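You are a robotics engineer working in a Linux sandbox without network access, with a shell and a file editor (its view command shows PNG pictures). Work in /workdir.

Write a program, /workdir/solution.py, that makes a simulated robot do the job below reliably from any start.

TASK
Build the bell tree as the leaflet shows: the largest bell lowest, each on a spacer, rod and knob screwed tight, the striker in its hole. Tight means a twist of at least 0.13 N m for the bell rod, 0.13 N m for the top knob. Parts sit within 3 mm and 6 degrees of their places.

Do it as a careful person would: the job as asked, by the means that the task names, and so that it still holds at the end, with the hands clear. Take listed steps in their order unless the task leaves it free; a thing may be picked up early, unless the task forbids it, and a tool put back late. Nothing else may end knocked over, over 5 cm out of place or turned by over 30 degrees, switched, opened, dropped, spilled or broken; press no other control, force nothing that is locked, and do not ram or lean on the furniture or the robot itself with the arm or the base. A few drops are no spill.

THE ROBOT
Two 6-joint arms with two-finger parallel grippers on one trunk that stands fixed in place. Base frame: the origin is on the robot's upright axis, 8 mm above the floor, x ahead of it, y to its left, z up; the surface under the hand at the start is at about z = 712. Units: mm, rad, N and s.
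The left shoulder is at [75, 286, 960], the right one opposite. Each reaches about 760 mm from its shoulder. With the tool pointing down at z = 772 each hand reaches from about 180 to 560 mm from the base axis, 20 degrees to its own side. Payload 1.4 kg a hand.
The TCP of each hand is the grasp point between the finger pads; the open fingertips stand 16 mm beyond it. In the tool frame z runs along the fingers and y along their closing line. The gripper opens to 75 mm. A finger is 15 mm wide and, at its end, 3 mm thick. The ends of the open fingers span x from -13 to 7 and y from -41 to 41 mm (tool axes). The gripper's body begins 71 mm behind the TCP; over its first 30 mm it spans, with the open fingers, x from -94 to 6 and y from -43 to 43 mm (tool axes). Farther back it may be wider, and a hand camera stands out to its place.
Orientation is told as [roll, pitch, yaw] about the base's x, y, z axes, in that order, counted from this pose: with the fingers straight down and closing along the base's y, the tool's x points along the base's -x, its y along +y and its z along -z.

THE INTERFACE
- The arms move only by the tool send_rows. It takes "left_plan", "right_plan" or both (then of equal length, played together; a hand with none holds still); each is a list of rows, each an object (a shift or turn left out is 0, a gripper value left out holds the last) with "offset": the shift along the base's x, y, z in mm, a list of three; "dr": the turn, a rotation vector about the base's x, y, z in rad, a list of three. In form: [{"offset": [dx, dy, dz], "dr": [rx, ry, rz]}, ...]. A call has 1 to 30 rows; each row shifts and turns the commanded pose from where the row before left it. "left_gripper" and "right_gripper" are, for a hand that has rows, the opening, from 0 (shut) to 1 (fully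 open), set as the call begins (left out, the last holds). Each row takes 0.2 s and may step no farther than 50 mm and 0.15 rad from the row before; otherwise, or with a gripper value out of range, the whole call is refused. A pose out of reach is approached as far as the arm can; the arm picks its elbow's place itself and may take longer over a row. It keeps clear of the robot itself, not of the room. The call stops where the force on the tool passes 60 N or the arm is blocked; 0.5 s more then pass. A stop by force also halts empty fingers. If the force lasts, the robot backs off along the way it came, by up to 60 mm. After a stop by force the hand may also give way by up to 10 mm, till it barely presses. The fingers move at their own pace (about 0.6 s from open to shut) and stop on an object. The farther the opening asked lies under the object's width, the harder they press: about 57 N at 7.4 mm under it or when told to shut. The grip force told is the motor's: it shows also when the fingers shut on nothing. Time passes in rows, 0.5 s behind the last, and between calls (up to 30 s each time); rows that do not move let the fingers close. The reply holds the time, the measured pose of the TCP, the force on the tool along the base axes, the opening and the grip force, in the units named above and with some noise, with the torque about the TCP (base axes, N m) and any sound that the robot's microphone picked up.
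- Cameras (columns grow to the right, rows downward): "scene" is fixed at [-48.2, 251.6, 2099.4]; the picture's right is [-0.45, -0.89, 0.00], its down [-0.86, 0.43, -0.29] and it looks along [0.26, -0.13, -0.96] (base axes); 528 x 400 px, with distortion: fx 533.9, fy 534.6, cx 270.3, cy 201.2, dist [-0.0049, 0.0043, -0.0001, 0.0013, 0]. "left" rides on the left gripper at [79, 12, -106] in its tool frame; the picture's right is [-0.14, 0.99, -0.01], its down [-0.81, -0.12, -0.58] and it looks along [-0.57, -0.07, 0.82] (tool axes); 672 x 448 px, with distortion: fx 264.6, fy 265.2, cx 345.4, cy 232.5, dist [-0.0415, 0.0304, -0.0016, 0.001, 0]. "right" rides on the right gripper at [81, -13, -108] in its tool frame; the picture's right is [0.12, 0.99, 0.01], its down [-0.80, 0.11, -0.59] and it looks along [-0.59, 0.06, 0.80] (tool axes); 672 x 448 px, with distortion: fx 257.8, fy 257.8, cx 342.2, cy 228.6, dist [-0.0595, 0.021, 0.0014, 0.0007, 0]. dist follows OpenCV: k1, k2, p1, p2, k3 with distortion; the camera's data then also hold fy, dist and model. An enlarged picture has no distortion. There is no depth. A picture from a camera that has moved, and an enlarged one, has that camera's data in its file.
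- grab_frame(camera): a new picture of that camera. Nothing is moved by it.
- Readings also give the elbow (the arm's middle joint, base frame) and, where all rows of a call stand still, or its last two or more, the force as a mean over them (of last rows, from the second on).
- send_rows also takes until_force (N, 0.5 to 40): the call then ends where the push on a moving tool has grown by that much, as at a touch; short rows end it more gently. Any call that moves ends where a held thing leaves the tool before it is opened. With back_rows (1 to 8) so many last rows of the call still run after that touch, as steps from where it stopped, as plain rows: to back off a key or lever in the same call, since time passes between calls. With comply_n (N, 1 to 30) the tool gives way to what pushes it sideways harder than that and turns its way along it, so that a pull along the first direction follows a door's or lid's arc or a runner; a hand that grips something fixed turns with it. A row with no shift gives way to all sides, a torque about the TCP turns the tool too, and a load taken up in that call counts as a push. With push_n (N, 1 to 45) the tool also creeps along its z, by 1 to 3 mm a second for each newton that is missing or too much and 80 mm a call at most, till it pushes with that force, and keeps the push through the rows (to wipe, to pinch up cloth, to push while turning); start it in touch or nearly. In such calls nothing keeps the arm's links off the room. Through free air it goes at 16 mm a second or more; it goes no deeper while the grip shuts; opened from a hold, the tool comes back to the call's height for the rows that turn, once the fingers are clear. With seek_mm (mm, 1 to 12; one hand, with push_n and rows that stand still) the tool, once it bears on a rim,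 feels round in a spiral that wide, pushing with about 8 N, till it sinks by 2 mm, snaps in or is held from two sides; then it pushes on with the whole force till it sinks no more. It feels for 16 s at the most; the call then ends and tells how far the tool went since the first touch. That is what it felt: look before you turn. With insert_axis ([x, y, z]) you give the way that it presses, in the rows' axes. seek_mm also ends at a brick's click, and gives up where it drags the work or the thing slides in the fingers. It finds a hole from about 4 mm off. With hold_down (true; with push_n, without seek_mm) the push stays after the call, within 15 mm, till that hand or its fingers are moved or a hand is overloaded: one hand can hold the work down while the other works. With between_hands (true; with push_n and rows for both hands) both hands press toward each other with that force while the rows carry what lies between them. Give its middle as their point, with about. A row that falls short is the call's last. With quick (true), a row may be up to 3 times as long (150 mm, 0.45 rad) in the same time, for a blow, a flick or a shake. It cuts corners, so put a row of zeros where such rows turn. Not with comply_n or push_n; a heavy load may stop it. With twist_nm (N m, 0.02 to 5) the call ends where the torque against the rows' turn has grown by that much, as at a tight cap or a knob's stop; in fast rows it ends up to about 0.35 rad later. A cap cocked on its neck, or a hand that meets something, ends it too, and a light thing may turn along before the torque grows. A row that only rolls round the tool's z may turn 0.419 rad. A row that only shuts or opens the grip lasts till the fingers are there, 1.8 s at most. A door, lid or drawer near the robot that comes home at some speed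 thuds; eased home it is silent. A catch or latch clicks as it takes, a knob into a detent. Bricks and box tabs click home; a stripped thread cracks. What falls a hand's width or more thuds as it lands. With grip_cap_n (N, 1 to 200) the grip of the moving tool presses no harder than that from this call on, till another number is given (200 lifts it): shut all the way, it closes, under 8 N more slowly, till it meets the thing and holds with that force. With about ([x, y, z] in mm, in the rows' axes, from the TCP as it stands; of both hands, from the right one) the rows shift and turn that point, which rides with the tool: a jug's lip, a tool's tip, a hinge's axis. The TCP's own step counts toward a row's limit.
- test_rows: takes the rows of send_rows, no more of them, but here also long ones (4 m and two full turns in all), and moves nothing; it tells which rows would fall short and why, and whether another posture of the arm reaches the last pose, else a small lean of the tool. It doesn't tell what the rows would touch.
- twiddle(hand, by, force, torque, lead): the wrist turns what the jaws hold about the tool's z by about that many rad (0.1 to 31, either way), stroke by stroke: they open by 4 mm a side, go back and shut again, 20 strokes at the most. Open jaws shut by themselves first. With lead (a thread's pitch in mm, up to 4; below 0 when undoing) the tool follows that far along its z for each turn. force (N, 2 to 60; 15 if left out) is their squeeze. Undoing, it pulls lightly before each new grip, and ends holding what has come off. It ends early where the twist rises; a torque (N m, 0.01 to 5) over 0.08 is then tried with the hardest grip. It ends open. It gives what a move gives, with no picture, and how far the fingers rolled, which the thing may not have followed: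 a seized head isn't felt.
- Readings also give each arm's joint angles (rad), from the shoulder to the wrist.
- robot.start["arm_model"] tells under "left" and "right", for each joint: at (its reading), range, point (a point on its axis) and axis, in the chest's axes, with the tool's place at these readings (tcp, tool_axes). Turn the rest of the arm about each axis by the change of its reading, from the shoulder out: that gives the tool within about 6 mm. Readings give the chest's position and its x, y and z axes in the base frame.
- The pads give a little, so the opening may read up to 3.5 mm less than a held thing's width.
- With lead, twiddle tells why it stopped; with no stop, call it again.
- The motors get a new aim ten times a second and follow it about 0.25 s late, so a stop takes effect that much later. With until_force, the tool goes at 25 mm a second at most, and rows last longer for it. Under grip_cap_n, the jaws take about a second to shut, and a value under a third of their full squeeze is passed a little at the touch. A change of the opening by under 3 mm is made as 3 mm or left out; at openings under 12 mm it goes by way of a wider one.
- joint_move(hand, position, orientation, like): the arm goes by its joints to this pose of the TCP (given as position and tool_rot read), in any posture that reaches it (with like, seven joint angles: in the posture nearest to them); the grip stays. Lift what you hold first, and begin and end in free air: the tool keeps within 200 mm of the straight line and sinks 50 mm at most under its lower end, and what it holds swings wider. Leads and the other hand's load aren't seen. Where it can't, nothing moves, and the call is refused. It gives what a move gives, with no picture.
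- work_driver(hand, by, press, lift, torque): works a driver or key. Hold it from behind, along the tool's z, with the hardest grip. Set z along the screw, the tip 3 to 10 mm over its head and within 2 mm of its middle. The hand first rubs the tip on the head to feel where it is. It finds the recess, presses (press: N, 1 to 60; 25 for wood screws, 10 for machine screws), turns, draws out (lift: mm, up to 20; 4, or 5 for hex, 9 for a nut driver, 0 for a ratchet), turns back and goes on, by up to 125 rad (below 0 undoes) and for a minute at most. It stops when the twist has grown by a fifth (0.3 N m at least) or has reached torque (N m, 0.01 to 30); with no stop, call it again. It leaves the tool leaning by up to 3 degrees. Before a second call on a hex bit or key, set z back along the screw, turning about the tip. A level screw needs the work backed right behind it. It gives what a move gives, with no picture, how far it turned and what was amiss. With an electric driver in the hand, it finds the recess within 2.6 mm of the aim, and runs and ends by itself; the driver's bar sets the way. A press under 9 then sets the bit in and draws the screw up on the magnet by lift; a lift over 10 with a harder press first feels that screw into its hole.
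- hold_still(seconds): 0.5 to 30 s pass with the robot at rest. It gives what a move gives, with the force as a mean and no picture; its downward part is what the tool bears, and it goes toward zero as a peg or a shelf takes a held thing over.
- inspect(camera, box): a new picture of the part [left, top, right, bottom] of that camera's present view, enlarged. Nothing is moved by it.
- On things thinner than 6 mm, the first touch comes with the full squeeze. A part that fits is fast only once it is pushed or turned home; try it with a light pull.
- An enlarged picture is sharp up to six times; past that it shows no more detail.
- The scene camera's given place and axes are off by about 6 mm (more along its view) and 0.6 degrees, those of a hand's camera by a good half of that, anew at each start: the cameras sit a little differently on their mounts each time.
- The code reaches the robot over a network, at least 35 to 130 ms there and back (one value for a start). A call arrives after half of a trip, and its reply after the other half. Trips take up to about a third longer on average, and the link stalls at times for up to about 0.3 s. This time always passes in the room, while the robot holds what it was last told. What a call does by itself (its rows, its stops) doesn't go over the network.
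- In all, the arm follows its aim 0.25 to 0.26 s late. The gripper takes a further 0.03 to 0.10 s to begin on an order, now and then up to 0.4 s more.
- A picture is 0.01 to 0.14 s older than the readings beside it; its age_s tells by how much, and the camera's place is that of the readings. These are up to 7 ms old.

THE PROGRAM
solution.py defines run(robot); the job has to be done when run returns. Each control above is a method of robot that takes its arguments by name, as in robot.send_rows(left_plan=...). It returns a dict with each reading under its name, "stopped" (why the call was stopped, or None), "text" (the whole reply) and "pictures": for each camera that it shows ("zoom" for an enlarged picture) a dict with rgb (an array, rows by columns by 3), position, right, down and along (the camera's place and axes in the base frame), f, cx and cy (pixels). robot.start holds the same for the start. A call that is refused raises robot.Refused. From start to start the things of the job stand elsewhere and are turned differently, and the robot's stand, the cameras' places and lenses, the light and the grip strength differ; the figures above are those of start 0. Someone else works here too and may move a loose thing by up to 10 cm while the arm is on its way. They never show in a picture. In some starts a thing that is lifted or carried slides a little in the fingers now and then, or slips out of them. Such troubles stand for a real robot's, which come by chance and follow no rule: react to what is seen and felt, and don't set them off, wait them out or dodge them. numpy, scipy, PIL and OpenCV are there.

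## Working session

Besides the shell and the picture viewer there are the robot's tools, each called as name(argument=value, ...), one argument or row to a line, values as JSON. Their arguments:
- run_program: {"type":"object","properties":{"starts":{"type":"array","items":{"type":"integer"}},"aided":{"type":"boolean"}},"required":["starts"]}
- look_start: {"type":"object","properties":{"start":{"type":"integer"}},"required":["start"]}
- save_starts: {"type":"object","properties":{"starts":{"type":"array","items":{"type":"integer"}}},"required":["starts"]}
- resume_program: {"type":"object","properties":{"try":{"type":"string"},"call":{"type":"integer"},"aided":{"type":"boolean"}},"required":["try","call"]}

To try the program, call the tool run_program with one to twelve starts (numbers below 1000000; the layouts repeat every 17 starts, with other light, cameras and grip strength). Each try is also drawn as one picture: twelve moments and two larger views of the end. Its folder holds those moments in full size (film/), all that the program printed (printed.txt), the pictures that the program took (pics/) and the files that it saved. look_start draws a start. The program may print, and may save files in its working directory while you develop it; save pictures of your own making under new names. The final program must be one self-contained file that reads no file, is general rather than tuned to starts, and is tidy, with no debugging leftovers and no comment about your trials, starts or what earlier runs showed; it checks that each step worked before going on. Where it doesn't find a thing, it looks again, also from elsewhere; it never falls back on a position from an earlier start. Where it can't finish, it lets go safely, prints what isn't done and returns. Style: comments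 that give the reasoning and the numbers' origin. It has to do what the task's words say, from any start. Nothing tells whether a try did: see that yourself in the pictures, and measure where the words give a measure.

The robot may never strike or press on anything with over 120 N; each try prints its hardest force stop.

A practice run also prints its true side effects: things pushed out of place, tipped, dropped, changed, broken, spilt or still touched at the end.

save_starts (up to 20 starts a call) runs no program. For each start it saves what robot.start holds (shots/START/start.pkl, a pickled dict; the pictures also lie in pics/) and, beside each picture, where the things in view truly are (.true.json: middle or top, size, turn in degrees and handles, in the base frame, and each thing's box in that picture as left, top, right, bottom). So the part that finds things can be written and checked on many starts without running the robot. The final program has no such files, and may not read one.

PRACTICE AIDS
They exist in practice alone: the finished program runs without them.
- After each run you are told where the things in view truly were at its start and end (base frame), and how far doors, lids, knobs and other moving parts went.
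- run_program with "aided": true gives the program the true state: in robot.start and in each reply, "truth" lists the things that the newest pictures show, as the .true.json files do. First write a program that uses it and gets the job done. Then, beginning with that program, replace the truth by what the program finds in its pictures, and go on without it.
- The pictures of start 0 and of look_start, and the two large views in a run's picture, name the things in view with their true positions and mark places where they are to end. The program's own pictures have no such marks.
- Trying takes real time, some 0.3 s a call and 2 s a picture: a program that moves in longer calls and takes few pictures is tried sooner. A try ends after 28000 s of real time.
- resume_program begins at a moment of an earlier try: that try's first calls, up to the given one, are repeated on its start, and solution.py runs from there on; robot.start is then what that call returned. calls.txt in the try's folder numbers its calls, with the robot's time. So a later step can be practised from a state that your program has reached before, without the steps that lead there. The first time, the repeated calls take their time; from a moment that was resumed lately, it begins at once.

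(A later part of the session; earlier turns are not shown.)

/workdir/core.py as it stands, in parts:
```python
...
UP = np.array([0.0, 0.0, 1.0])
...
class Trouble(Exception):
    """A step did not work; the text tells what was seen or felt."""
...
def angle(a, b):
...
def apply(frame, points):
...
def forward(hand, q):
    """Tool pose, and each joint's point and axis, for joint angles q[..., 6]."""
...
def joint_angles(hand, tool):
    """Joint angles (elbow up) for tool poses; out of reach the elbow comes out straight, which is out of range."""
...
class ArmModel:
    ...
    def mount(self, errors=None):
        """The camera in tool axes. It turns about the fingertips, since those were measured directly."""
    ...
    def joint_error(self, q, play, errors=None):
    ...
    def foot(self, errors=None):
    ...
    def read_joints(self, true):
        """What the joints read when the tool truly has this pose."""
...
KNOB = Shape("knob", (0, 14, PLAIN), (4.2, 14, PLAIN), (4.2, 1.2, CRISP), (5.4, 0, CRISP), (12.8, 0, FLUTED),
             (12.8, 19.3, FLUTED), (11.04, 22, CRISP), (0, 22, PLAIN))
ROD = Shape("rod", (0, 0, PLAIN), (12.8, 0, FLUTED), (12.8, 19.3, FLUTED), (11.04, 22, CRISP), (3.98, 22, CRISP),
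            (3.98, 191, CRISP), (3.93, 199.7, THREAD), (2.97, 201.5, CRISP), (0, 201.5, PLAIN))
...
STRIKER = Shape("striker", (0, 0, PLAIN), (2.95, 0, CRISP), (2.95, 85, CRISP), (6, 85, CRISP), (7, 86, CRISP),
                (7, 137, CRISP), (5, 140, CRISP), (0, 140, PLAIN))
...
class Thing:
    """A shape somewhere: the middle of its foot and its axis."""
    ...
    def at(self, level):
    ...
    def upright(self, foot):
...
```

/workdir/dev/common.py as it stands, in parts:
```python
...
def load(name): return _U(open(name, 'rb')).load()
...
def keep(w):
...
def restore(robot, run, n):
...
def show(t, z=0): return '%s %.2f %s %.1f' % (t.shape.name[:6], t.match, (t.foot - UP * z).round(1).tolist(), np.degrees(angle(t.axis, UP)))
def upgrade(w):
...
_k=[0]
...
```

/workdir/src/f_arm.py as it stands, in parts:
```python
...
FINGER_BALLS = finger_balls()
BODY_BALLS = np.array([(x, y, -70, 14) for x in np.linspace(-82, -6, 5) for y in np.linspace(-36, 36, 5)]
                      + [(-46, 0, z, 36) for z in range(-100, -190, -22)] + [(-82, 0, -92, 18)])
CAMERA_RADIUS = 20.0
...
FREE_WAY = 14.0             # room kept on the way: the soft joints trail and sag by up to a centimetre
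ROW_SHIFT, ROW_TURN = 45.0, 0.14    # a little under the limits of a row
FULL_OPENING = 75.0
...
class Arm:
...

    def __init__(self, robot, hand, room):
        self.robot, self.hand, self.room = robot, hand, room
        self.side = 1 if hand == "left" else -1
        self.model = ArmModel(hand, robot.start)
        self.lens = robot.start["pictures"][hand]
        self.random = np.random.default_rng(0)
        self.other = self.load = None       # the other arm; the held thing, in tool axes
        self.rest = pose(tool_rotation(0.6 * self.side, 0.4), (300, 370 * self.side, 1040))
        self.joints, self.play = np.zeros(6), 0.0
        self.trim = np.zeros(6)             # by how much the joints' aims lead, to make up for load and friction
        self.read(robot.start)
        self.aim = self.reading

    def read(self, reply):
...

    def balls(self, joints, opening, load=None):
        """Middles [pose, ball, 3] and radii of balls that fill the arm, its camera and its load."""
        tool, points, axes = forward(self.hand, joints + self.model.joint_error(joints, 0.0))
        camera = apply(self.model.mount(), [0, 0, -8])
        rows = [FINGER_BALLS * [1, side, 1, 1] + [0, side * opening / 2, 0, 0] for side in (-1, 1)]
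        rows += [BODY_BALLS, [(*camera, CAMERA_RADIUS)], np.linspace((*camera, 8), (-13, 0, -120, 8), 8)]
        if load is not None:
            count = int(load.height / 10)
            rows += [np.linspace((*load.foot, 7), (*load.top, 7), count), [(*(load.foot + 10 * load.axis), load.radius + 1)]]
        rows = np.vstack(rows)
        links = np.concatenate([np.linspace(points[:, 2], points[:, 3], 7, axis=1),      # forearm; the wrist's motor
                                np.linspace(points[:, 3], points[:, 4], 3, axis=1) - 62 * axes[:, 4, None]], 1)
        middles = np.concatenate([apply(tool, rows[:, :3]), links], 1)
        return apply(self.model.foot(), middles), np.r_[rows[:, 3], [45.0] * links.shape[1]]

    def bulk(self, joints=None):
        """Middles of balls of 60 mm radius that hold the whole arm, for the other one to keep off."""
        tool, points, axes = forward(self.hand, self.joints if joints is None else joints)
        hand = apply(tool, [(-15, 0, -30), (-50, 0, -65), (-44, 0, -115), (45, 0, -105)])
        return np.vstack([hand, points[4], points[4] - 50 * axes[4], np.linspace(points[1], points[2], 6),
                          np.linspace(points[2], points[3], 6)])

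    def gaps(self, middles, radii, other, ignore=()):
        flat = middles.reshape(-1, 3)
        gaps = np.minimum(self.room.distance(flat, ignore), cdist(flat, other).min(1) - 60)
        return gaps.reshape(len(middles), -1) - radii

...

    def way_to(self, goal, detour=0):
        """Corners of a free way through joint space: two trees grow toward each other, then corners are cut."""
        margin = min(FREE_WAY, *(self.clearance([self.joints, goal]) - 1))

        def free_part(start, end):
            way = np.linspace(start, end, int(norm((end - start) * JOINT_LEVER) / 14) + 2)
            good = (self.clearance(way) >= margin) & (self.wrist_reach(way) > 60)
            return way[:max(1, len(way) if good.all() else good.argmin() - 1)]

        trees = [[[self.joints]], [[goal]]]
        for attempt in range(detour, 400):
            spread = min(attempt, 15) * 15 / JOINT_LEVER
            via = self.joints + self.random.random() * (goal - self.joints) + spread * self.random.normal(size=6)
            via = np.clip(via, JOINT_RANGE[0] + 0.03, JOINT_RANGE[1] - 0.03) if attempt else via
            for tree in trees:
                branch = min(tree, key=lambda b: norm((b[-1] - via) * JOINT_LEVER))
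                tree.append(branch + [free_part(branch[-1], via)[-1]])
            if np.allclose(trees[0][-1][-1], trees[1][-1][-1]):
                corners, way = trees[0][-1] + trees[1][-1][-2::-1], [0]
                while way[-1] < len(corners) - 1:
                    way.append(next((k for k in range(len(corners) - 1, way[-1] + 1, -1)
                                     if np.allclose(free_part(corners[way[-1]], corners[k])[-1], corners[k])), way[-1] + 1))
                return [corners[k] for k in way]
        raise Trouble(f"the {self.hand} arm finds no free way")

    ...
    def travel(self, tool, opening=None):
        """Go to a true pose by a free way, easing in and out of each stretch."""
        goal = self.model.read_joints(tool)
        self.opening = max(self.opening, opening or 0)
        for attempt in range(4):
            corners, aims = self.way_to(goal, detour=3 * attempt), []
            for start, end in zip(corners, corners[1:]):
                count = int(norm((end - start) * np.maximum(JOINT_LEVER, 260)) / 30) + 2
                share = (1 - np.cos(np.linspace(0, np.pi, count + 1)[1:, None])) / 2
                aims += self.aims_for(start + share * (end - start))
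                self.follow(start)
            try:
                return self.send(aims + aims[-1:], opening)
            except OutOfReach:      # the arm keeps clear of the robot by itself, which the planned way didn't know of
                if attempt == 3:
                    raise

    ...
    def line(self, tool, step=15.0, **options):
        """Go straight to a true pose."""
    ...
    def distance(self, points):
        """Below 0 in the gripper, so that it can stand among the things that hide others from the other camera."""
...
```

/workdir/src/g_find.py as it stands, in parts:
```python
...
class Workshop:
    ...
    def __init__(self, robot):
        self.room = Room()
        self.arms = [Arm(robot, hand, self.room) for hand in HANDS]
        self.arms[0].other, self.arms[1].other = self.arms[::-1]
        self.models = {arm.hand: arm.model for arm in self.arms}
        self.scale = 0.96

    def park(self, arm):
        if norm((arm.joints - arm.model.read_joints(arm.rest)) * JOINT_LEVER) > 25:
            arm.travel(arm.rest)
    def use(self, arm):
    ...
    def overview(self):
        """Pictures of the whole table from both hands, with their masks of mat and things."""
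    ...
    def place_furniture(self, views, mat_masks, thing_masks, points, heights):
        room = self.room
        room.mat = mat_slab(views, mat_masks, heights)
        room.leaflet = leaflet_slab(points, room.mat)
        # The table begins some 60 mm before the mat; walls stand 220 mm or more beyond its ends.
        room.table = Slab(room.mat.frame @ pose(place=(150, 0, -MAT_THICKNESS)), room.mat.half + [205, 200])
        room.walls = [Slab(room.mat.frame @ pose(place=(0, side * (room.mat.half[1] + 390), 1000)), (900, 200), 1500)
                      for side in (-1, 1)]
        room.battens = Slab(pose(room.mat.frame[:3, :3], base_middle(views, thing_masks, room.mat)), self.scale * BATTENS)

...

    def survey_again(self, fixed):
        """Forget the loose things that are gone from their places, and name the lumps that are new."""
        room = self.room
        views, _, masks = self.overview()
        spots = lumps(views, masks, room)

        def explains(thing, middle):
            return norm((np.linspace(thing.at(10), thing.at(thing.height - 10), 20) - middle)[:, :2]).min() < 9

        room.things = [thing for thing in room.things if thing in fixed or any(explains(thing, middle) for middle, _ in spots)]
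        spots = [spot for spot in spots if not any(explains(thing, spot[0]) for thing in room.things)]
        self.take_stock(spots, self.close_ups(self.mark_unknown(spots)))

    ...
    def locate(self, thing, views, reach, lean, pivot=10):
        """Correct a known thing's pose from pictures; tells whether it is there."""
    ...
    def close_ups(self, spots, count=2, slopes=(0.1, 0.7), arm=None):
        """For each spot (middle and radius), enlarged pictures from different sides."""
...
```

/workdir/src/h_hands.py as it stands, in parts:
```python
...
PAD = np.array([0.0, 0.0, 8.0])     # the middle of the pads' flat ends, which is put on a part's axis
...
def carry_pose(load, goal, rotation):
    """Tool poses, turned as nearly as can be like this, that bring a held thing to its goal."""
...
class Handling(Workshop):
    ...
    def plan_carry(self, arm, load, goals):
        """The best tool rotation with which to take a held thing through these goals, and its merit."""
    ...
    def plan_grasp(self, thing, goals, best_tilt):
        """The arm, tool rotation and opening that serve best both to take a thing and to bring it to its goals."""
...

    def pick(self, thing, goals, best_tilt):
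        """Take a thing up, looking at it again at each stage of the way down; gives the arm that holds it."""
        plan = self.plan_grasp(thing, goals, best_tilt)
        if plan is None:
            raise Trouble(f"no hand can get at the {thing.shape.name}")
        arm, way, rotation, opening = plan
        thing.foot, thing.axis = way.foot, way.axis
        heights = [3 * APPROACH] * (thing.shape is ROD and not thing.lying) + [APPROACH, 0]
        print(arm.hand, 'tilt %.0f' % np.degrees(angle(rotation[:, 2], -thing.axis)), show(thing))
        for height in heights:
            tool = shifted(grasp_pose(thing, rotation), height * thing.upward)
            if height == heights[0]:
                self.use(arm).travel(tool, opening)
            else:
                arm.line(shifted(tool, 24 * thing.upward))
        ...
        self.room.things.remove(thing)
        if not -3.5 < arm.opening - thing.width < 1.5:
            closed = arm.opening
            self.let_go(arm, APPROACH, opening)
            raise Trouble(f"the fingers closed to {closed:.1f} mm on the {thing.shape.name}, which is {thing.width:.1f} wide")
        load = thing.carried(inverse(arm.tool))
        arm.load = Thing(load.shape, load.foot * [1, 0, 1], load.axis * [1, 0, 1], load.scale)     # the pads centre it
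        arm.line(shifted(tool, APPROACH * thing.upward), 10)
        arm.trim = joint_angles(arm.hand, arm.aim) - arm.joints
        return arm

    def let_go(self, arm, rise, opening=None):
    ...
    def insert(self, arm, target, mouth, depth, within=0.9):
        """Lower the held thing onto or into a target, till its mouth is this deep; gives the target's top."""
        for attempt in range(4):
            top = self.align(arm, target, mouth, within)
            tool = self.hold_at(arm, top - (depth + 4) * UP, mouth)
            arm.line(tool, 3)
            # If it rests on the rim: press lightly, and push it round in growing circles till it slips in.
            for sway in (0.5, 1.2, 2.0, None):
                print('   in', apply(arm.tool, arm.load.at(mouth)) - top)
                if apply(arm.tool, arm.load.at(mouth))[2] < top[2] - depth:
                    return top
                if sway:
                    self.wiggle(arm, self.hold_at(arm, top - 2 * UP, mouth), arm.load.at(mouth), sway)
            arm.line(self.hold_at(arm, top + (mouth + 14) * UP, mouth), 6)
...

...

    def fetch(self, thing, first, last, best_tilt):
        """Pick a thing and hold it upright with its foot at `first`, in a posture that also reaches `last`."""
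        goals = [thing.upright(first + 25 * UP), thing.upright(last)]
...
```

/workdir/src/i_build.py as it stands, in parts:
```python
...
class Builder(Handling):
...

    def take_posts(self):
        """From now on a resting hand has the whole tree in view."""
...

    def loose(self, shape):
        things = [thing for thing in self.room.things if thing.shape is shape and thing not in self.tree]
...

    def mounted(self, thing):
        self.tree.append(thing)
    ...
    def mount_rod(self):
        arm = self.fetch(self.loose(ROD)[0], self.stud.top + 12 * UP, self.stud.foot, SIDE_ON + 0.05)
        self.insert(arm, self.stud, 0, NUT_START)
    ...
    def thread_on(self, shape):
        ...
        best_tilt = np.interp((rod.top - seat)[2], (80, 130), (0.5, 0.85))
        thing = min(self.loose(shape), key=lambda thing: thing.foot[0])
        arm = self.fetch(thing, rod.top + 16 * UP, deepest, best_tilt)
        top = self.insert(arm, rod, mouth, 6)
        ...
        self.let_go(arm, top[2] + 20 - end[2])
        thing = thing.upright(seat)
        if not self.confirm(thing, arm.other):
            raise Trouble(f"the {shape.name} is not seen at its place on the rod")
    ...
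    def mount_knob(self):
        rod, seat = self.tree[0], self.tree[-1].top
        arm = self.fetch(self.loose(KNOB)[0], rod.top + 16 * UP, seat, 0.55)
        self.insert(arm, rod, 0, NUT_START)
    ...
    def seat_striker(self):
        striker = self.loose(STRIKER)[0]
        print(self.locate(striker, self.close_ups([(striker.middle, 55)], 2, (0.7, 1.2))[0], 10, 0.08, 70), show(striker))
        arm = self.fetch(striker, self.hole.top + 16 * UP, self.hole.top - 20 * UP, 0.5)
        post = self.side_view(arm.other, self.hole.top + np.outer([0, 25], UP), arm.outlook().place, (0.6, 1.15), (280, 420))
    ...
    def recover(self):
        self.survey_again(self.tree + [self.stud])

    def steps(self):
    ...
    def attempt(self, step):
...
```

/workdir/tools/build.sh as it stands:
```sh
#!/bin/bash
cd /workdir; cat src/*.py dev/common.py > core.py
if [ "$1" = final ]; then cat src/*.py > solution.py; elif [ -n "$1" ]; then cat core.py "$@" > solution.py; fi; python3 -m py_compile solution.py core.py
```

```bash
cd /workdir && python3 - <<'E'
import re
p='src/f_arm.py'; s=open(p).read()
old=s[s.index("    def balls(self, joints, opening, load=None):"):s.index("    def bulk(self")]
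new='''    def balls(self, joints, opening, load=None, as_read=False):
        """Middles [pose, ball, 3] and radii of balls that fill the arm, its camera and its load."""
        tool, points, axes = forward(self.hand, joints if as_read else joints + self.model.joint_error(joints, 0.0))
        camera = apply(self.model.mount(), [0, 0, -8])
        rows = [FINGER_BALLS * [1, side, 1, 1] + [0, side * opening / 2, 0, 0] for side in (-1, 1)]
        rows += [BODY_BALLS, [(*camera, CAMERA_RADIUS)], np.linspace((*camera, 8), (-13, 0, -120, 8), 8)]
        if load is not None:
            rows += [np.linspace((*load.at(7), 7), (*load.at(load.height - 7), 7), int(load.height / 10)),
                     [(*load.at(10), load.radius + 1)]]
        rows = np.vstack(rows)
        links = np.concatenate([np.linspace(points[:, 2], points[:, 3], 7, axis=1),      # forearm; the wrist's motor
                                np.linspace(points[:, 3], points[:, 4], 3, axis=1) - 62 * axes[:, 4, None]], 1)
        middles = np.concatenate([apply(tool, rows[:, :3]), links], 1)
        return middles if as_read else apply(self.model.foot(), middles), np.r_[rows[:, 3], [45.0] * links.shape[1]]

'''
s=s.replace(old,new)
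old=s[s.index("    def gaps(self, middles"):s.index("    def way_to(self")]
new='''    def gaps(self, joints, opening, load, other, ignore=()):
        """Each ball's distance from the room and the other arm, and the balls' radii."""
        middles, radii = self.balls(np.atleast_2d(joints), opening, load)
        flat = middles.reshape(-1, 3)
        gaps = np.minimum(self.room.distance(flat, ignore), cdist(flat, other).min(1) - 60).reshape(len(middles), -1)
        guarded = self.room.beam.distance(self.balls(np.atleast_2d(joints), opening, load, as_read=True)[0]) - BODY_GUARD
        return np.minimum(gaps, guarded) - radii, radii

    def clearance(self, joints):
        """For each row of joint angles, the least distance between the arm with its load and anything else."""
        return self.gaps(joints, self.opening, self.load, self.other.bulk())[0].min(1)

    def elbow_room(self, joints, opening, ignore):
        """The like for slow work at a thing, with the other arm at rest. Room counts in full at the fingertips,
        which the camera guides, and less at the thick parts far from them."""
        gaps, radii = self.gaps(joints, opening, None, self.other.bulk(self.other.model.read_joints(self.other.rest)), ignore)
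        return (gaps / np.interp(radii, (2, 20), (1, 2.5))).min(1)

'''
s=s.replace(old,new)
s=s.replace('''ROW_SHIFT, ROW_TURN =''','''BODY_GUARD = 11.0           # the robot stops an arm whose readings come this near to its body
ROW_SHIFT, ROW_TURN =''')
s=s.replace('''        goal = self.model.read_joints(tool)
        self.opening = max(self.opening, opening or 0)
''','''        goal = self.model.read_joints(tool)
        self.opening = max(self.opening, opening or 0)
        if self.load is None:
            self.trim = np.zeros(6)
''')
open(p,'w').write(s)

p='src/h_hands.py'; s=open(p).read()
s=re.sub(r"\n *print\(.*\n", "\n", s); s=re.sub(r"\n *print\(.*\n", "\n", s)
s=s.replace('''    def pick(self, thing, goals, best_tilt):
        """Take a thing up, looking at it again at each stage of the way down; gives the arm that holds it."""
        plan = self.plan_grasp(thing, goals, best_tilt)
        if plan is None:
            raise Trouble(f"no hand can get at the {thing.shape.name}")
        arm, way, rotation, opening = plan
''','''    def pick(self, thing, arm, way, rotation, opening):
        """Take a thing up, looking at it again at each stage of the way down."""
''')
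s=s.replace('''        arm.trim = joint_angles(arm.hand, arm.aim) - arm.joints
        return arm
''','''        arm.trim = joint_angles(arm.hand, arm.aim) - arm.joints
''')
s=s.replace("top - (depth + 4) * UP","top - (1.5 * depth + 3) * UP")
s=s[:s.index("    def fetch(self")]+'''    def holding(self):
        return next((arm for arm in self.arms if arm.load is not None), None)

    def take_one(self, things, goals, best_tilt):
        """Of like things the one nearest to the robot goes first, since that clears the way to the others."""
        for thing in sorted(things, key=lambda thing: (thing.lying, thing.foot[0])):
            plan = self.plan_grasp(thing, goals, best_tilt)
            if plan is not None:
                return self.pick(thing, *plan)
        raise Trouble(f"no hand can get at the {goals[0].shape.name}" if things else f"no {goals[0].shape.name} has been found")

    def fetch(self, shape, first, last, best_tilt):
        """Take a loose thing and hold it upright with its foot at `first`, in a posture that also reaches `last`."""
        goals = [Thing(shape, foot, UP, self.scale) for foot in (first + 25 * UP, first, last)]
        if self.holding() is None:
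            self.take_one([thing for thing in self.room.things if thing.shape is shape and thing not in self.tree], goals[::2], best_tilt)
        arm = self.use(self.holding())
        rotation, _ = self.plan_carry(arm, arm.load, goals[::2])
        if rotation is None:
            raise Trouble(f"the {shape.name} cannot be brought to its place as it lies in the fingers")
        arm.travel(carry_pose(arm.load, goals[0], rotation))
        arm.line(carry_pose(arm.load, goals[1], rotation), 10)
        return arm
'''
open(p,'w').write(s)

p='src/g_find.py'; s=open(p).read()
s=s.replace('''        self.scale = 0.96
''','''        self.scale = 0.96
        self.stud = self.hole = None
        self.tree = []      # the parts mounted so far, the rod first
''')
s=s.replace("def survey_again(self, fixed):","def survey_again(self):")
s=s.replace('''        room = self.room
        views, _, masks = self.overview()''','''        room, fixed = self.room, self.tree + [self.stud]
        views, _, masks = self.overview()''')
open(p,'w').write(s)

p='src/i_build.py'; s=open(p).read()
s=s.replace('''        print(self.locate(striker, self.close_ups([(striker.middle, 55)], 2, (0.7, 1.2))[0], 10, 0.08, 70), show(striker))
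''','''        self.locate(striker, self.close_ups([(striker.middle, 55)], 2, (0.7, 1.2))[0], 10, 0.08, 70)
''')
s=re.sub(r"\n *print\('.*\n", "\n", s)
s=s[:s.index("    def __init__")]+s[s.index("    def take_posts"):]
s=s[:s.index("    def loose")]+s[s.index("    def mounted"):]
s=s.replace("self.fetch(self.loose(ROD)[0],","self.fetch(ROD,").replace("self.fetch(self.loose(KNOB)[0],","self.fetch(KNOB,")
s=s.replace('''        thing = min(self.loose(shape), key=lambda thing: thing.foot[0])
        arm = self.fetch(thing,''','''        arm = self.fetch(shape,''')
s=s.replace("        thing = thing.upright(seat)\n","        thing = Thing(shape, seat, UP, self.scale)\n")
s=s.replace('''        striker = self.loose(STRIKER)[0]
        self.locate(''','''        for striker in [thing for thing in self.room.things if thing.shape is STRIKER]:
            self.locate(''').replace("self.fetch(striker,","self.fetch(STRIKER,")
s=s.replace("        self.survey_again(self.tree + [self.stud])","        if self.holding() is None:\n            self.survey_again()")
open(p,'w').write(s)
E
cat >> dev/common.py <<'E'
def _wrap(cls, name, after):
    f = getattr(cls, name)
    def g(self, *a, **k):
        r = f(self, *a, **k); after(r, self, *a, **k); return r
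    g.__name__ = name; setattr(cls, name, g)
def _n(w): return '#%d' % w.arms[0].robot.n if hasattr(w.arms[0], 'robot') else ''
_wrap(Handling, 'plan_grasp', lambda r, w, thing, *a, **k: print(_n(w), 'plan', show(thing), r and (r[0].hand, 'tilt %.0f' % np.degrees(angle(r[2][:, 2], -r[1].axis)), 'spare %.0f' % (r[3] - thing.width))))
_wrap(Handling, 'look_at', lambda r, w, arm, thing: print('  look', r, show(thing), 'f%d' % _k[0]))
_wrap(Handling, 'pick', lambda r, w, thing, arm, *a, **k: print('  held %.1f' % (arm.opening - thing.width), arm.load.foot))
def _fit(r, w, thing, views, *a, **k): w._last = getattr(w, '_last', [])[-3:] + [(r, thing)]
_wrap(Workshop, 'fit', _fit)
_wrap(Handling, 'sight_gap', lambda r, w, arm, cam, *a: print('   ', cam.hand[0], ' '.join('%.2f' % t.match for t, _ in w._last[-2:]), r and r[0].round(1), '%.1f' % np.degrees(angle(w._last[-2][0].axis, UP)), end='' if cam is arm else ' f%d\n' % _k[0]))
_wrap(Handling, 'align', lambda r, w, arm, target, mouth, *a: print('   aligned', apply(arm.tool, arm.load.at(mouth)) - r, 'top', r - target.top))
_wrap(Handling, 'wiggle', lambda r, w, arm, tool, point, sway: print('   wiggle', sway, apply(arm.tool, point) - apply(tool, point)))
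_wrap(Handling, 'insert', lambda r, w, arm, target, mouth, *a: print('   in', apply(arm.tool, arm.load.at(mouth)) - r))
_wrap(Builder, 'stroke', lambda r, w, arm, tool, c, a, b, o, **k: o == 0 and print(' %.2f/%.1f/%.1f' % (r, a - b, apply(arm.tool, PAD)[2] % 100), end=''))
_wrap(Builder, 'confirm', lambda r, w, thing, *a, **k: print('\n   seated', r, '%.2f' % w._last[-1][0].match, w._last[-1][0].foot - thing.foot, '%.1f' % np.degrees(angle(w._last[-1][0].axis, UP)), 'f%d' % _k[0]))
E
cat > dev/e6.py <<'E'
def run(robot):
    w,robot=restore(robot,'024_start13',218); upgrade(w)
    for k,s in enumerate(w.steps()):
        if k<1: continue
        w.attempt(s)
        keep(w)
    for a in w.arms: w.park(a)
E
tools/build.sh dev/e6.py; grep -n "print" src/*.py
```

```text
src/e_survey.py:147:    """The leaflet leans behind the mat. Nearly all the spots of the calibration are on its print."""
src/i_build.py:166:                print(f"Trying again: {trouble}.")
```

resume_program(
  try="024_start13",
  call=218,
)

```text
start 13: the program ran to its end; ended at 1699 s after 631 calls; force stops 0; side effects: none; picture: runs/026_start13/film.png
truly, at the start (base frame, mm): red banded bell middle [448.0, 248.0, 747.0], turned -92.0 degrees; wooden spacer middle [266.0, -353.0, 748.0], turned -98.0 degrees; orange banded bell middle [271.0, -32.0, 747.0], turned 124.0 degrees; wooden spacer middle [304.0, -185.0, 748.0], turned -86.0 degrees; yellow banded bell middle [528.0, 398.0, 741.0], turned -16.0 degrees; wooden spacer middle [336.0, -134.0, 748.0], turned 132.0 degrees; green banded bell middle [414.0, 400.0, 742.0], turned -154.0 degrees; wooden spacer middle [301.0, -104.0, 748.0], turned -93.0 degrees; teal banded bell middle [593.0, -56.0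, 740.0], turned -161.0 degrees; wooden spacer middle [539.0, -247.0, 748.0], turned -145.0 degrees; blue banded bell middle [386.0, 73.0, 747.0], turned -127.0 degrees; wooden spacer middle [488.0, -257.0, 748.0], turned 67.0 degrees; purple banded bell middle [631.0, 275.0, 734.0], turned -132.0 degrees; bell striker middle [517.0, -329.0, 806.0], turned -92.0 degrees; bell rod middle [496.0, -217.0, 836.0], turned 78.0 degrees; top knob middle [312.0, 64.0, 749.0], turned 105.0 degrees
truly, at the end (base frame, mm): wooden spacer middle [468.0, -33.0, 885.0], turned 9.0 degrees; red banded bell middle [467.0, -35.0, 797.0], turned -113.0 degrees; wooden spacer middle [467.0, -34.0, 792.0], turned 8.0 degrees; orange banded bell middle [468.0, -34.0, 820.0], turned 96.0 degrees; wooden spacer middle [468.0, -34.0, 838.0], turned -98.0 degrees; yellow banded bell middle [467.0, -34.0, 843.0], turned -69.0 degrees; wooden spacer middle [467.0, -34.0, 862.0], turned 142.0 degrees; green banded bell middle [467.0, -34.0, 866.0], turned 149.0 degrees; wooden spacer middle [468.0, -34.0, 815.0], turned -125.0 degrees; teal banded bell middle [467.0, -33.0, 889.0], turned -145.0 degrees; wooden spacer middle [467.0, -34.0, 931.0], turned -113.0 degrees; blue banded bell middle [467.0, -33.0, 912.0], turned -128.0 degrees; wooden spacer middle [467.0, -34.0, 908.0], turned 87.0 degrees; purple banded bell middle [467.0, -34.0, 936.0], turned -154.0 degrees; bell striker middle [469.0, -107.0, 810.0], turned -81.0 degrees; bell rod middle [467.0, -34.0, 859.0], turned 116.0 degrees
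63 [-2.5 -1.   7.4] 0.2    l 0.76 0.66 [-2.5  2.2  7.1] 0.4 f183
   aligned [-0.66  0.53  6.07] top [-2.45 -2.04 -0.64]
   in [ -0.18  -0.74 -12.78]

   seated True 0.58 [-1.44 -1.12 -2.79] 1.4 f184
== state 671 t 622
#671 plan purple 0.89 [637.8, 284.9, 729.1] 0.4 ('left', 'tilt 35', 'spare 12')
  look True purple 0.87 [637.6, 284.7, 728.1] 0.7 f185
  look True purple 0.86 [637.5, 284.5, 727.9] 0.5 f186
  held -1.3 [ 6.57 -0.   16.49]
    l 0.83 0.64 [ 2.9  2.5 33.7] 0.4    r 0.76 0.39 None 0.7 f190
    l 0.85 0.01 None 0.3    r 0.76 0.25 None 0.2 f194
   aligned [0.44 0.36 5.58] top [-1.5  -0.68 -2.55]
   in [  0.31  -0.32 -10.39]

   seated True 0.66 [0.82 0.08 1.34] 1.4 f195
== state 694 t 654
#694 plan knob 0.81 [321.5, 67.5, 738.9] 0.3 ('left', 'tilt 35', 'spare 12')
  look True knob 0.78 [321.8, 68.1, 738.2] 0.4 f196
  look True knob 0.75 [322.1, 69.7, 737.6] 0.4 f197
  held -0.7 [ 8.75 -0.   20.74]
    l 0.69 0.63 [ 6.   0.5 16.8] 0.1    r 0.76 0.41 None 0.2 f201
    l 0.71 0.39 None 0.3    r 0.74 0.27 None 0.3 f205
   aligned [-0.07  0.17  5.77] top [-2.28 -0.38 -2.55]
   in [ 0.4  -0.48 -3.69]
 0.05/0.9/70.5 0.01/1.8/72.8 0.03/1.8/69.5 0.05/1.8/69.3 0.02/1.8/68.6 0.03/1.8/70.9 0.02/1.8/69.6 0.02/1.8/67.6 0.00/1.8/67.8 -0.02/1.8/68.0 0.02/1.8/69.6 0.07/1.8/68.8 0.01/1.8/69.2 0.02/1.8/68.6 0.02/1.8/69.5 0.01/1.8/66.4 0.02/1.8/66.9 0.02/1.8/65.1 0.02/1.8/67.6 0.03/1.8/67.3 0.07/1.8/67.0 0.55/1.8/66.2
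   seated True 0.75 [-1.58  0.12  1.63] 0.6 f207
== state 768 t 1134
#772 plan strike 0.71 [532.7, -319.1, 739.2] 4.7 ('right', 'tilt 30', 'spare 12')
  look True strike 0.79 [530.1, -319.2, 738.9] 5.9 f209
  look True strike 0.88 [535.2, -318.8, 737.0] 4.8 f210
  held -1.0 [47.72 -0.   89.84]
    r 0.81 0.72 [-0.3  0.5 29.3] 0.8    l 0.90 0.61 [ 1.2 -0.5 26.8] 0.3 f214
    r 0.75 0.37 None 0.3    l 0.88 0.56 [ 0.4 -1.8  1.5] 0.8 f218
    r 0.73 0.31 None 0.2    l 0.75 0.53 None 1.0 f222
   aligned [0.09 0.3  3.48] top [-0.4  -0.63 -4.9 ]
   wiggle 0.5 [ 1.53 -0.31  0.79]
   wiggle 1.2 [ 3.93 -2.97  0.87]
   wiggle 2.0 [ 1.76 -2.28  0.8 ]
    r 0.84 0.71 [-2.4 -3.  14.8] 1.3    l 0.88 0.59 [-0.1 -2.6 11.9] 1.6 f226
    r 0.72 0.53 None 0.3    l 0.82 0.54 None 2.3 f230
    r 0.84 0.71 [-0.1  0.8 14. ] 1.1    l 0.48 0.63 None 0.5 f234
    r 0.80 0.48 None 0.2    l 0.36 0.56 None 1.3 f238
    r 0.84 0.65 [-0.7 -0.7  8.9] 1.0    l 0.23 0.61 None 0.6 f242
   aligned [-0.33 -0.16  4.97] top [ 1.13 -0.39 -2.45]
   in [ -0.22  -0.67 -12.55]
== state 847 t 1289
```

View /workdir/runs/026_start13/film.png

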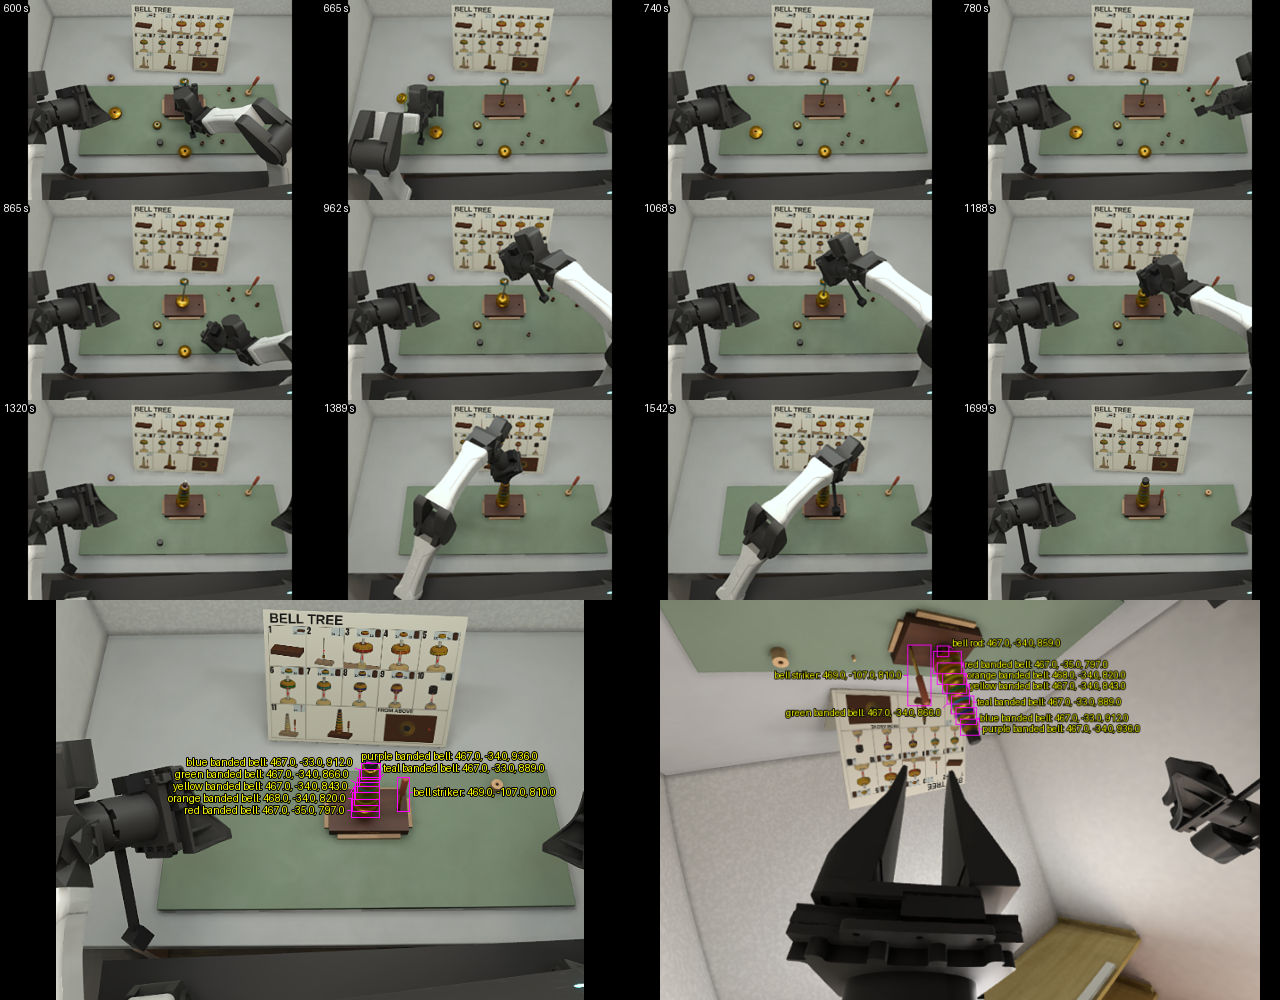

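```bash
cd /workdir; grep -v "look True" runs/026_start13/printed.txt | cut -c1-150 | head -150
```

```text
#218 plan spacer 0.81 [282.4, -349.4, 741.1] 0.5 ('right', 'tilt 50', 'spare 12')
  held -1.1 [10.03  0.   15.85]
    r 0.81 0.65 [-1.6 -1.1 19.1] 0.7    l 0.71 0.76 [ 1.   2.9 18.9] 0.8 f6
    r 0.78 0.54 None 0.1    l 0.68 0.76 [-1.3  1.1  1.4] 0.2 f10
    r 0.79 0.63 [-2.6 -2.8  9. ] 0.1    l 0.72 0.75 [0.5 0.6 8.7] 0.2 f14
    r 0.77 0.55 None 0.2    l 0.71 0.75 [-0.3  0.1 -0.1] 0.2 f18
    r 0.78 0.59 [-2.6 -4.8 10.8] 0.2    l 0.72 0.77 [ 0.6 -1.2 10.5] 0.5 f22
   aligned [-0.15  0.86  5.7 ] top [-3.2  -2.87 -0.61]
   in [ 0.04  0.8  -9.84]

   seated True 0.71 [-4.03  1.4   0.22] 0.1 f23
== state 265 t 46
#265 plan red be 0.92 [455.4, 254.4, 741.1] 0.5 ('left', 'tilt 45', 'spare 12')
  look False red be 0.92 [455.4, 254.4, 741.1] 0.5 f24
Trying again: the red bell is no longer where it was.
#341 plan red be 0.92 [370.3, 246.6, 740.3] 0.7 ('left', 'tilt 50', 'spare 12')
  held -2.5 [ 9.97  0.   16.15]
    l 0.76 0.67 [ 5.7  2.3 32.6] 0.8    r 0.80 0.61 [ 3.2  1.5 33.9] 0.2 f30
    l 0.79 0.77 [-0.5  0.2  1.9] 0.1    r 0.82 0.87 [-2.  -1.8  6.4] 0.7 f34
   aligned [-0.15 -0.07  4.24] top [-1.16 -1.16 -2.31]
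   in [ -0.5   -1.3  -10.21]

   seated True 0.82 [-0.8   1.01  2.26] 1.1 f35
== state 364 t 172
#364 plan spacer 0.86 [313.7, -101.2, 741.6] 0.9 ('right', 'tilt 50', 'spare 12')
  held -0.8 [ 8.69 -0.   15.73]
    r 0.69 0.65 [ 1.   1.4 19.8] 1.8    l 0.68 0.75 [ 2.8  3.8 19.4] 2.1 f41
    r 0.67 0.56 [-2.6 -1.   5.4] 3.0    l 0.70 0.77 [-0.5  0.8  0.2] 2.7 f45
    r 0.69 0.62 [-1.5 -2.7  8.6] 0.7    l 0.69 0.76 [ 0.3 -1.   8. ] 0.3 f49
    r 0.69 0.64 [-1.3 -2.8  5.2] 0.5    l 0.68 0.76 [-0.   0.  -0.6] 0.8 f53
   aligned [ 0.67 -0.12  2.7 ] top [-1.82 -1.9   1.01]
   wiggle 0.5 [-1.53  0.53 -6.84]
   in [-1.53  0.53 -8.84]

   seated True 0.64 [-0.94 -0.1  -2.2 ] 0.7 f54
== state 398 t 220
#398 plan orange 0.84 [282.4, -28.2, 740.1] 0.4 ('right', 'tilt 50', 'spare 12')
  held -0.7 [10.12  0.   16.  ]
    r 0.63 0.58 [-0.8 -3.3 32.3] 0.9    l 0.80 0.71 [ 1.7 -2.8 31.1] 1.2 f60
    r 0.65 0.81 [-2.2 -0.2  4. ] 0.5    l 0.81 0.82 [-0.5  0.2  2.1] 0.3 f64
    r 0.63 0.82 [-1.1 -1.   6.7] 0.1    l 0.81 0.86 [ 0.3 -0.6  5.1] 0.6 f68
   aligned [-0.16 -0.19  6.37] top [-0.44 -0.03  0.37]
   in [ 0.66 -0.13 -6.84]

   seated True 0.87 [-1.1   0.88 -1.99] 0.4 f69
== state 428 t 268
#428 plan spacer 0.84 [317.9, -181.5, 741.1] 0.3 ('right', 'tilt 45', 'spare 12')
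  held -0.4 [ 8.54 -0.   17.91]
    r 0.63 0.70 [ 4.1 -1.6 21.6] 1.7    l 0.73 0.76 [ 4.9  1.  21.2] 1.4 f75
    r 0.65 0.69 [-2.9 -2.   5.5] 0.5    l 0.74 0.78 [-1.2  1.1  0.3] 0.6 f79
    r 0.64 0.68 [-2.7 -1.7  7.8] 0.3    l 0.74 0.74 [-0.6  0.9  7.1] 0.3 f83
   aligned [-0.07  0.39  6.79] top [-2.14 -1.61 -0.69]
   in [ 0.19 -0.1  -6.77]

   seated True 0.64 [-1.15 -0.16 -1.97] 0.6 f84
== state 460 t 309
#460 plan yellow 0.92 [532.4, 403.2, 736.4] 20.5 ('left', 'tilt 45', 'spare 12')
  held -0.7 [12.1  -0.   13.93]
    l 0.69 0.70 [ 4.4 -0.1 32. ] 0.2    r 0.77 0.61 [ 2.1 -0.6 33.1] 0.5 f90
    l 0.71 0.75 [-0.7  1.1  2.1] 0.3    r 0.79 0.87 [-1.9 -0.4  5.5] 0.7 f94
    l 0.71 0.75 [0.2 0.2 4.7] 0.1    r 0.79 0.87 [-1.  -1.4  8.1] 0.5 f98
   aligned [ 0.44 -0.04  6.33] top [-1.6  -0.8  -1.62]
   wiggle 0.5 [-1.46  0.46 -4.53]
   in [-1.46  0.46 -6.53]

   seated True 0.83 [ 0.12 -0.52  1.72] 0.9 f99
== state 493 t 362
#493 plan spacer 0.84 [349.3, -129.7, 741.6] 0.3 ('right', 'tilt 40', 'spare 12')
  held -0.8 [ 7.58 -0.   18.78]
    r 0.62 0.66 [ 0.1 -3.  21.7] 0.8    l 0.74 0.76 [ 1.6  0.2 20.9] 1.1 f105
    r 0.65 0.71 [-3.6 -2.5  7.4] 0.2    l 0.73 0.75 [-1.4  1.   0.1] 0.1 f109
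    r 0.68 0.71 [-3.4 -3.   7.6] 0.2    l 0.73 0.75 [-1.2  0.3  6.6] 0.2 f113
   aligned [-0.33 -0.44  6.03] top [-2.84 -2.69 -0.57]
   in [ 0.09 -0.06 -8.66]

   seated True 0.61 [-1.56 -0.61 -2.23] 1.4 f114
== state 521 t 397
#521 plan green  0.88 [418.5, 402.2, 736.1] 23.1 ('left', 'tilt 35', 'spare 12')
  held -1.0 [ 6.41 -0.   17.67]
    l 0.80 0.72 [ 3.3  1.7 27.1] 0.9    r 0.82 0.62 [ 2.6  0.8 27.5] 1.6 f120
    l 0.83 0.76 [ 0.4 -0.1  2.6] 0.4    r 0.82 0.87 [-1.3 -1.1  6.2] 0.9 f124
   aligned [0.07 0.19 4.4 ] top [-1.89 -0.68 -1.83]
   in [ -0.53  -0.19 -12.63]

   seated True 0.79 [-0.25  0.17  1.61] 1.3 f125
== state 547 t 433
#547 plan spacer 0.88 [476.7, -352.0, 740.6] 0.6 ('right', 'tilt 30', 'spare 12')
  held -1.1 [ 7.31 -0.   20.2 ]
    r 0.79 0.71 [ 2.6 -2.6 19.4] 1.1    l 0.76 0.76 [ 2.9  0.  18.8] 1.3 f131
    r 0.81 0.69 [-2.2 -1.1  7.2] 0.3    l 0.76 0.75 [-1.4  1.3  6.4] 0.5 f135
   aligned [-0.4   0.4   5.81] top [-2.68 -1.78 -0.5 ]
   in [  0.27   0.8  -10.59]

   seated True 0.56 [-1.49  0.72 -1.79] 1.8 f136
== state 571 t 472
#571 plan teal b 0.82 [602.7, -47.9, 736.5] 21.0 ('right', 'tilt 55', 'spare 12')
  held -0.7 [ 9.51 -0.   13.78]
    r 0.75 0.55 None 0.8    l 0.82 0.70 [ 4.4 -1.7 37.9] 0.7 f142
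    r 0.78 0.80 [-1.3 -2.   3.9] 1.3    l 0.75 0.81 [ 1.2 -0.8  1.6] 1.7 f146
   aligned [ 0.65 -0.39  3.72] top [-2.06 -0.55  0.21]
   in [  0.52   0.28 -10.61]

   seated True 0.85 [-2.9   1.61 -1.82] 0.6 f147
== state 595 t 504
#595 plan spacer 0.85 [504.9, -250.6, 741.6] 0.5 ('right', 'tilt 30', 'spare 12')
  held -0.8 [ 8.76 -0.   19.92]
    r 0.79 0.71 [ 2.  -1.1 20.1] 0.2    l 0.77 0.73 [ 2.4  1.5 19.4] 0.4 f153
    r 0.79 0.68 [-1.9 -2.3  7.9] 0.4    l 0.78 0.72 [-1.7  0.9  7.5] 0.8 f157
   aligned [ 0.04 -0.7   6.4 ] top [-2.73 -1.59 -0.27]
   in [  0.1   -0.63 -10.8 ]

   seated True 0.58 [-3.13  0.88 -1.13] 1.1 f158
== state 618 t 539
#618 plan blue b 0.94 [395.3, 78.4, 740.6] 0.4 ('left', 'tilt 35', 'spare 12')
  held -1.0 [ 7.04 -0.   18.05]
    l 0.83 0.69 [ 3.3  1.3 31.1] 0.7    r 0.82 0.52 None 1.2 f164
    l 0.85 0.69 [-0.9  0.2  3.8] 0.3    r 0.82 0.65 [-0.9  0.3  7.5] 0.6 f168
    l 0.85 0.70 [-0.4 -0.2  5. ] 0.4    r 0.82 0.62 [-0.2  0.2  8.6] 0.6 f172
   aligned [-0.45 -0.11  6.87] top [-1.71 -0.71 -1.87]
   in [ -0.94  -0.07 -10.39]

   seated True 0.72 [-0.46  0.46  1.67] 1.6 f173
== state 645 t 582
#645 plan spacer 0.86 [554.7, -240.6, 741.6] 2.1 ('right', 'tilt 30', 'spare 12')
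  held -1.5 [ 6.89 -0.   20.11]
    r 0.80 0.66 [ 2.5 -0.9 20. ] 0.9    l 0.77 0.68 [ 2.3  2.3 19.7] 1.1 f179
    r 0.80 0.63 [-2.5 -1.   7.4] 0.2    l 0.76 0.66 [-2.5  2.2  7.1] 0.4 f183
   aligned [-0.66  0.53  6.07] top [-2.45 -2.04 -0.64]
   in [ -0.18  -0.74 -12.78]

   seated True 0.58 [-1.44 -1.12 -2.79] 1.4 f184
== state 671 t 622
#671 plan purple 0.89 [637.8, 284.9, 729.1] 0.4 ('left', 'tilt 35', 'spare 12')
  held -1.3 [ 6.57 -0.   16.49]
    l 0.83 0.64 [ 2.9  2.5 33.7] 0.4    r 0.76 0.39 None 0.7 f190
    l 0.85 0.01 None 0.3    r 0.76 0.25 None 0.2 f194
   aligned [0.44 0.36 5.58] top [-1.5  -0.68 -2.55]
   in [  0.31  -0.32 -10.39]

   seated True 0.66 [0.82 0.08 1.34] 1.4 f195
== state 694 t 654
#694 plan knob 0.81 [321.5, 67.5, 738.9] 0.3 ('left', 'tilt 35', 'spare 12')
  held -0.7 [ 8.75 -0.   20.74]
    l 0.69 0.63 [ 6.   0.5 16.8] 0.1    r 0.76 0.41 None 0.2 f201
    l 0.71 0.39 None 0.3    r 0.74 0.27 None 0.3 f205
   aligned [-0.07  0.17  5.77] top [-2.28 -0.38 -2.55]
   in [ 0.4  -0.48 -3.69]
 0.05/0.9/70.5 0.01/1.8/72.8 0.03/1.8/69.5 0.05/1.8/69.3 0.02/1.8/68.6 0.03/1.8/70.9 0.02/1.8/69.6 0.02/1.8/67.6 0.00/1.8/67.8 -0.02/1.8/68.0 0.02/1.8
   seated True 0.75 [-1.58  0.12  1.63] 0.6 f207
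== state 768 t 1134
```

```bash
cd /workdir/runs/026_start13 && python3 ../../tools/mont.py ../../my/a.png 4 400 fit{190,194,201,205,211,212,213,214,215,216,217,218,233,241,010,136}.jpg
```

```text
(no output)
```

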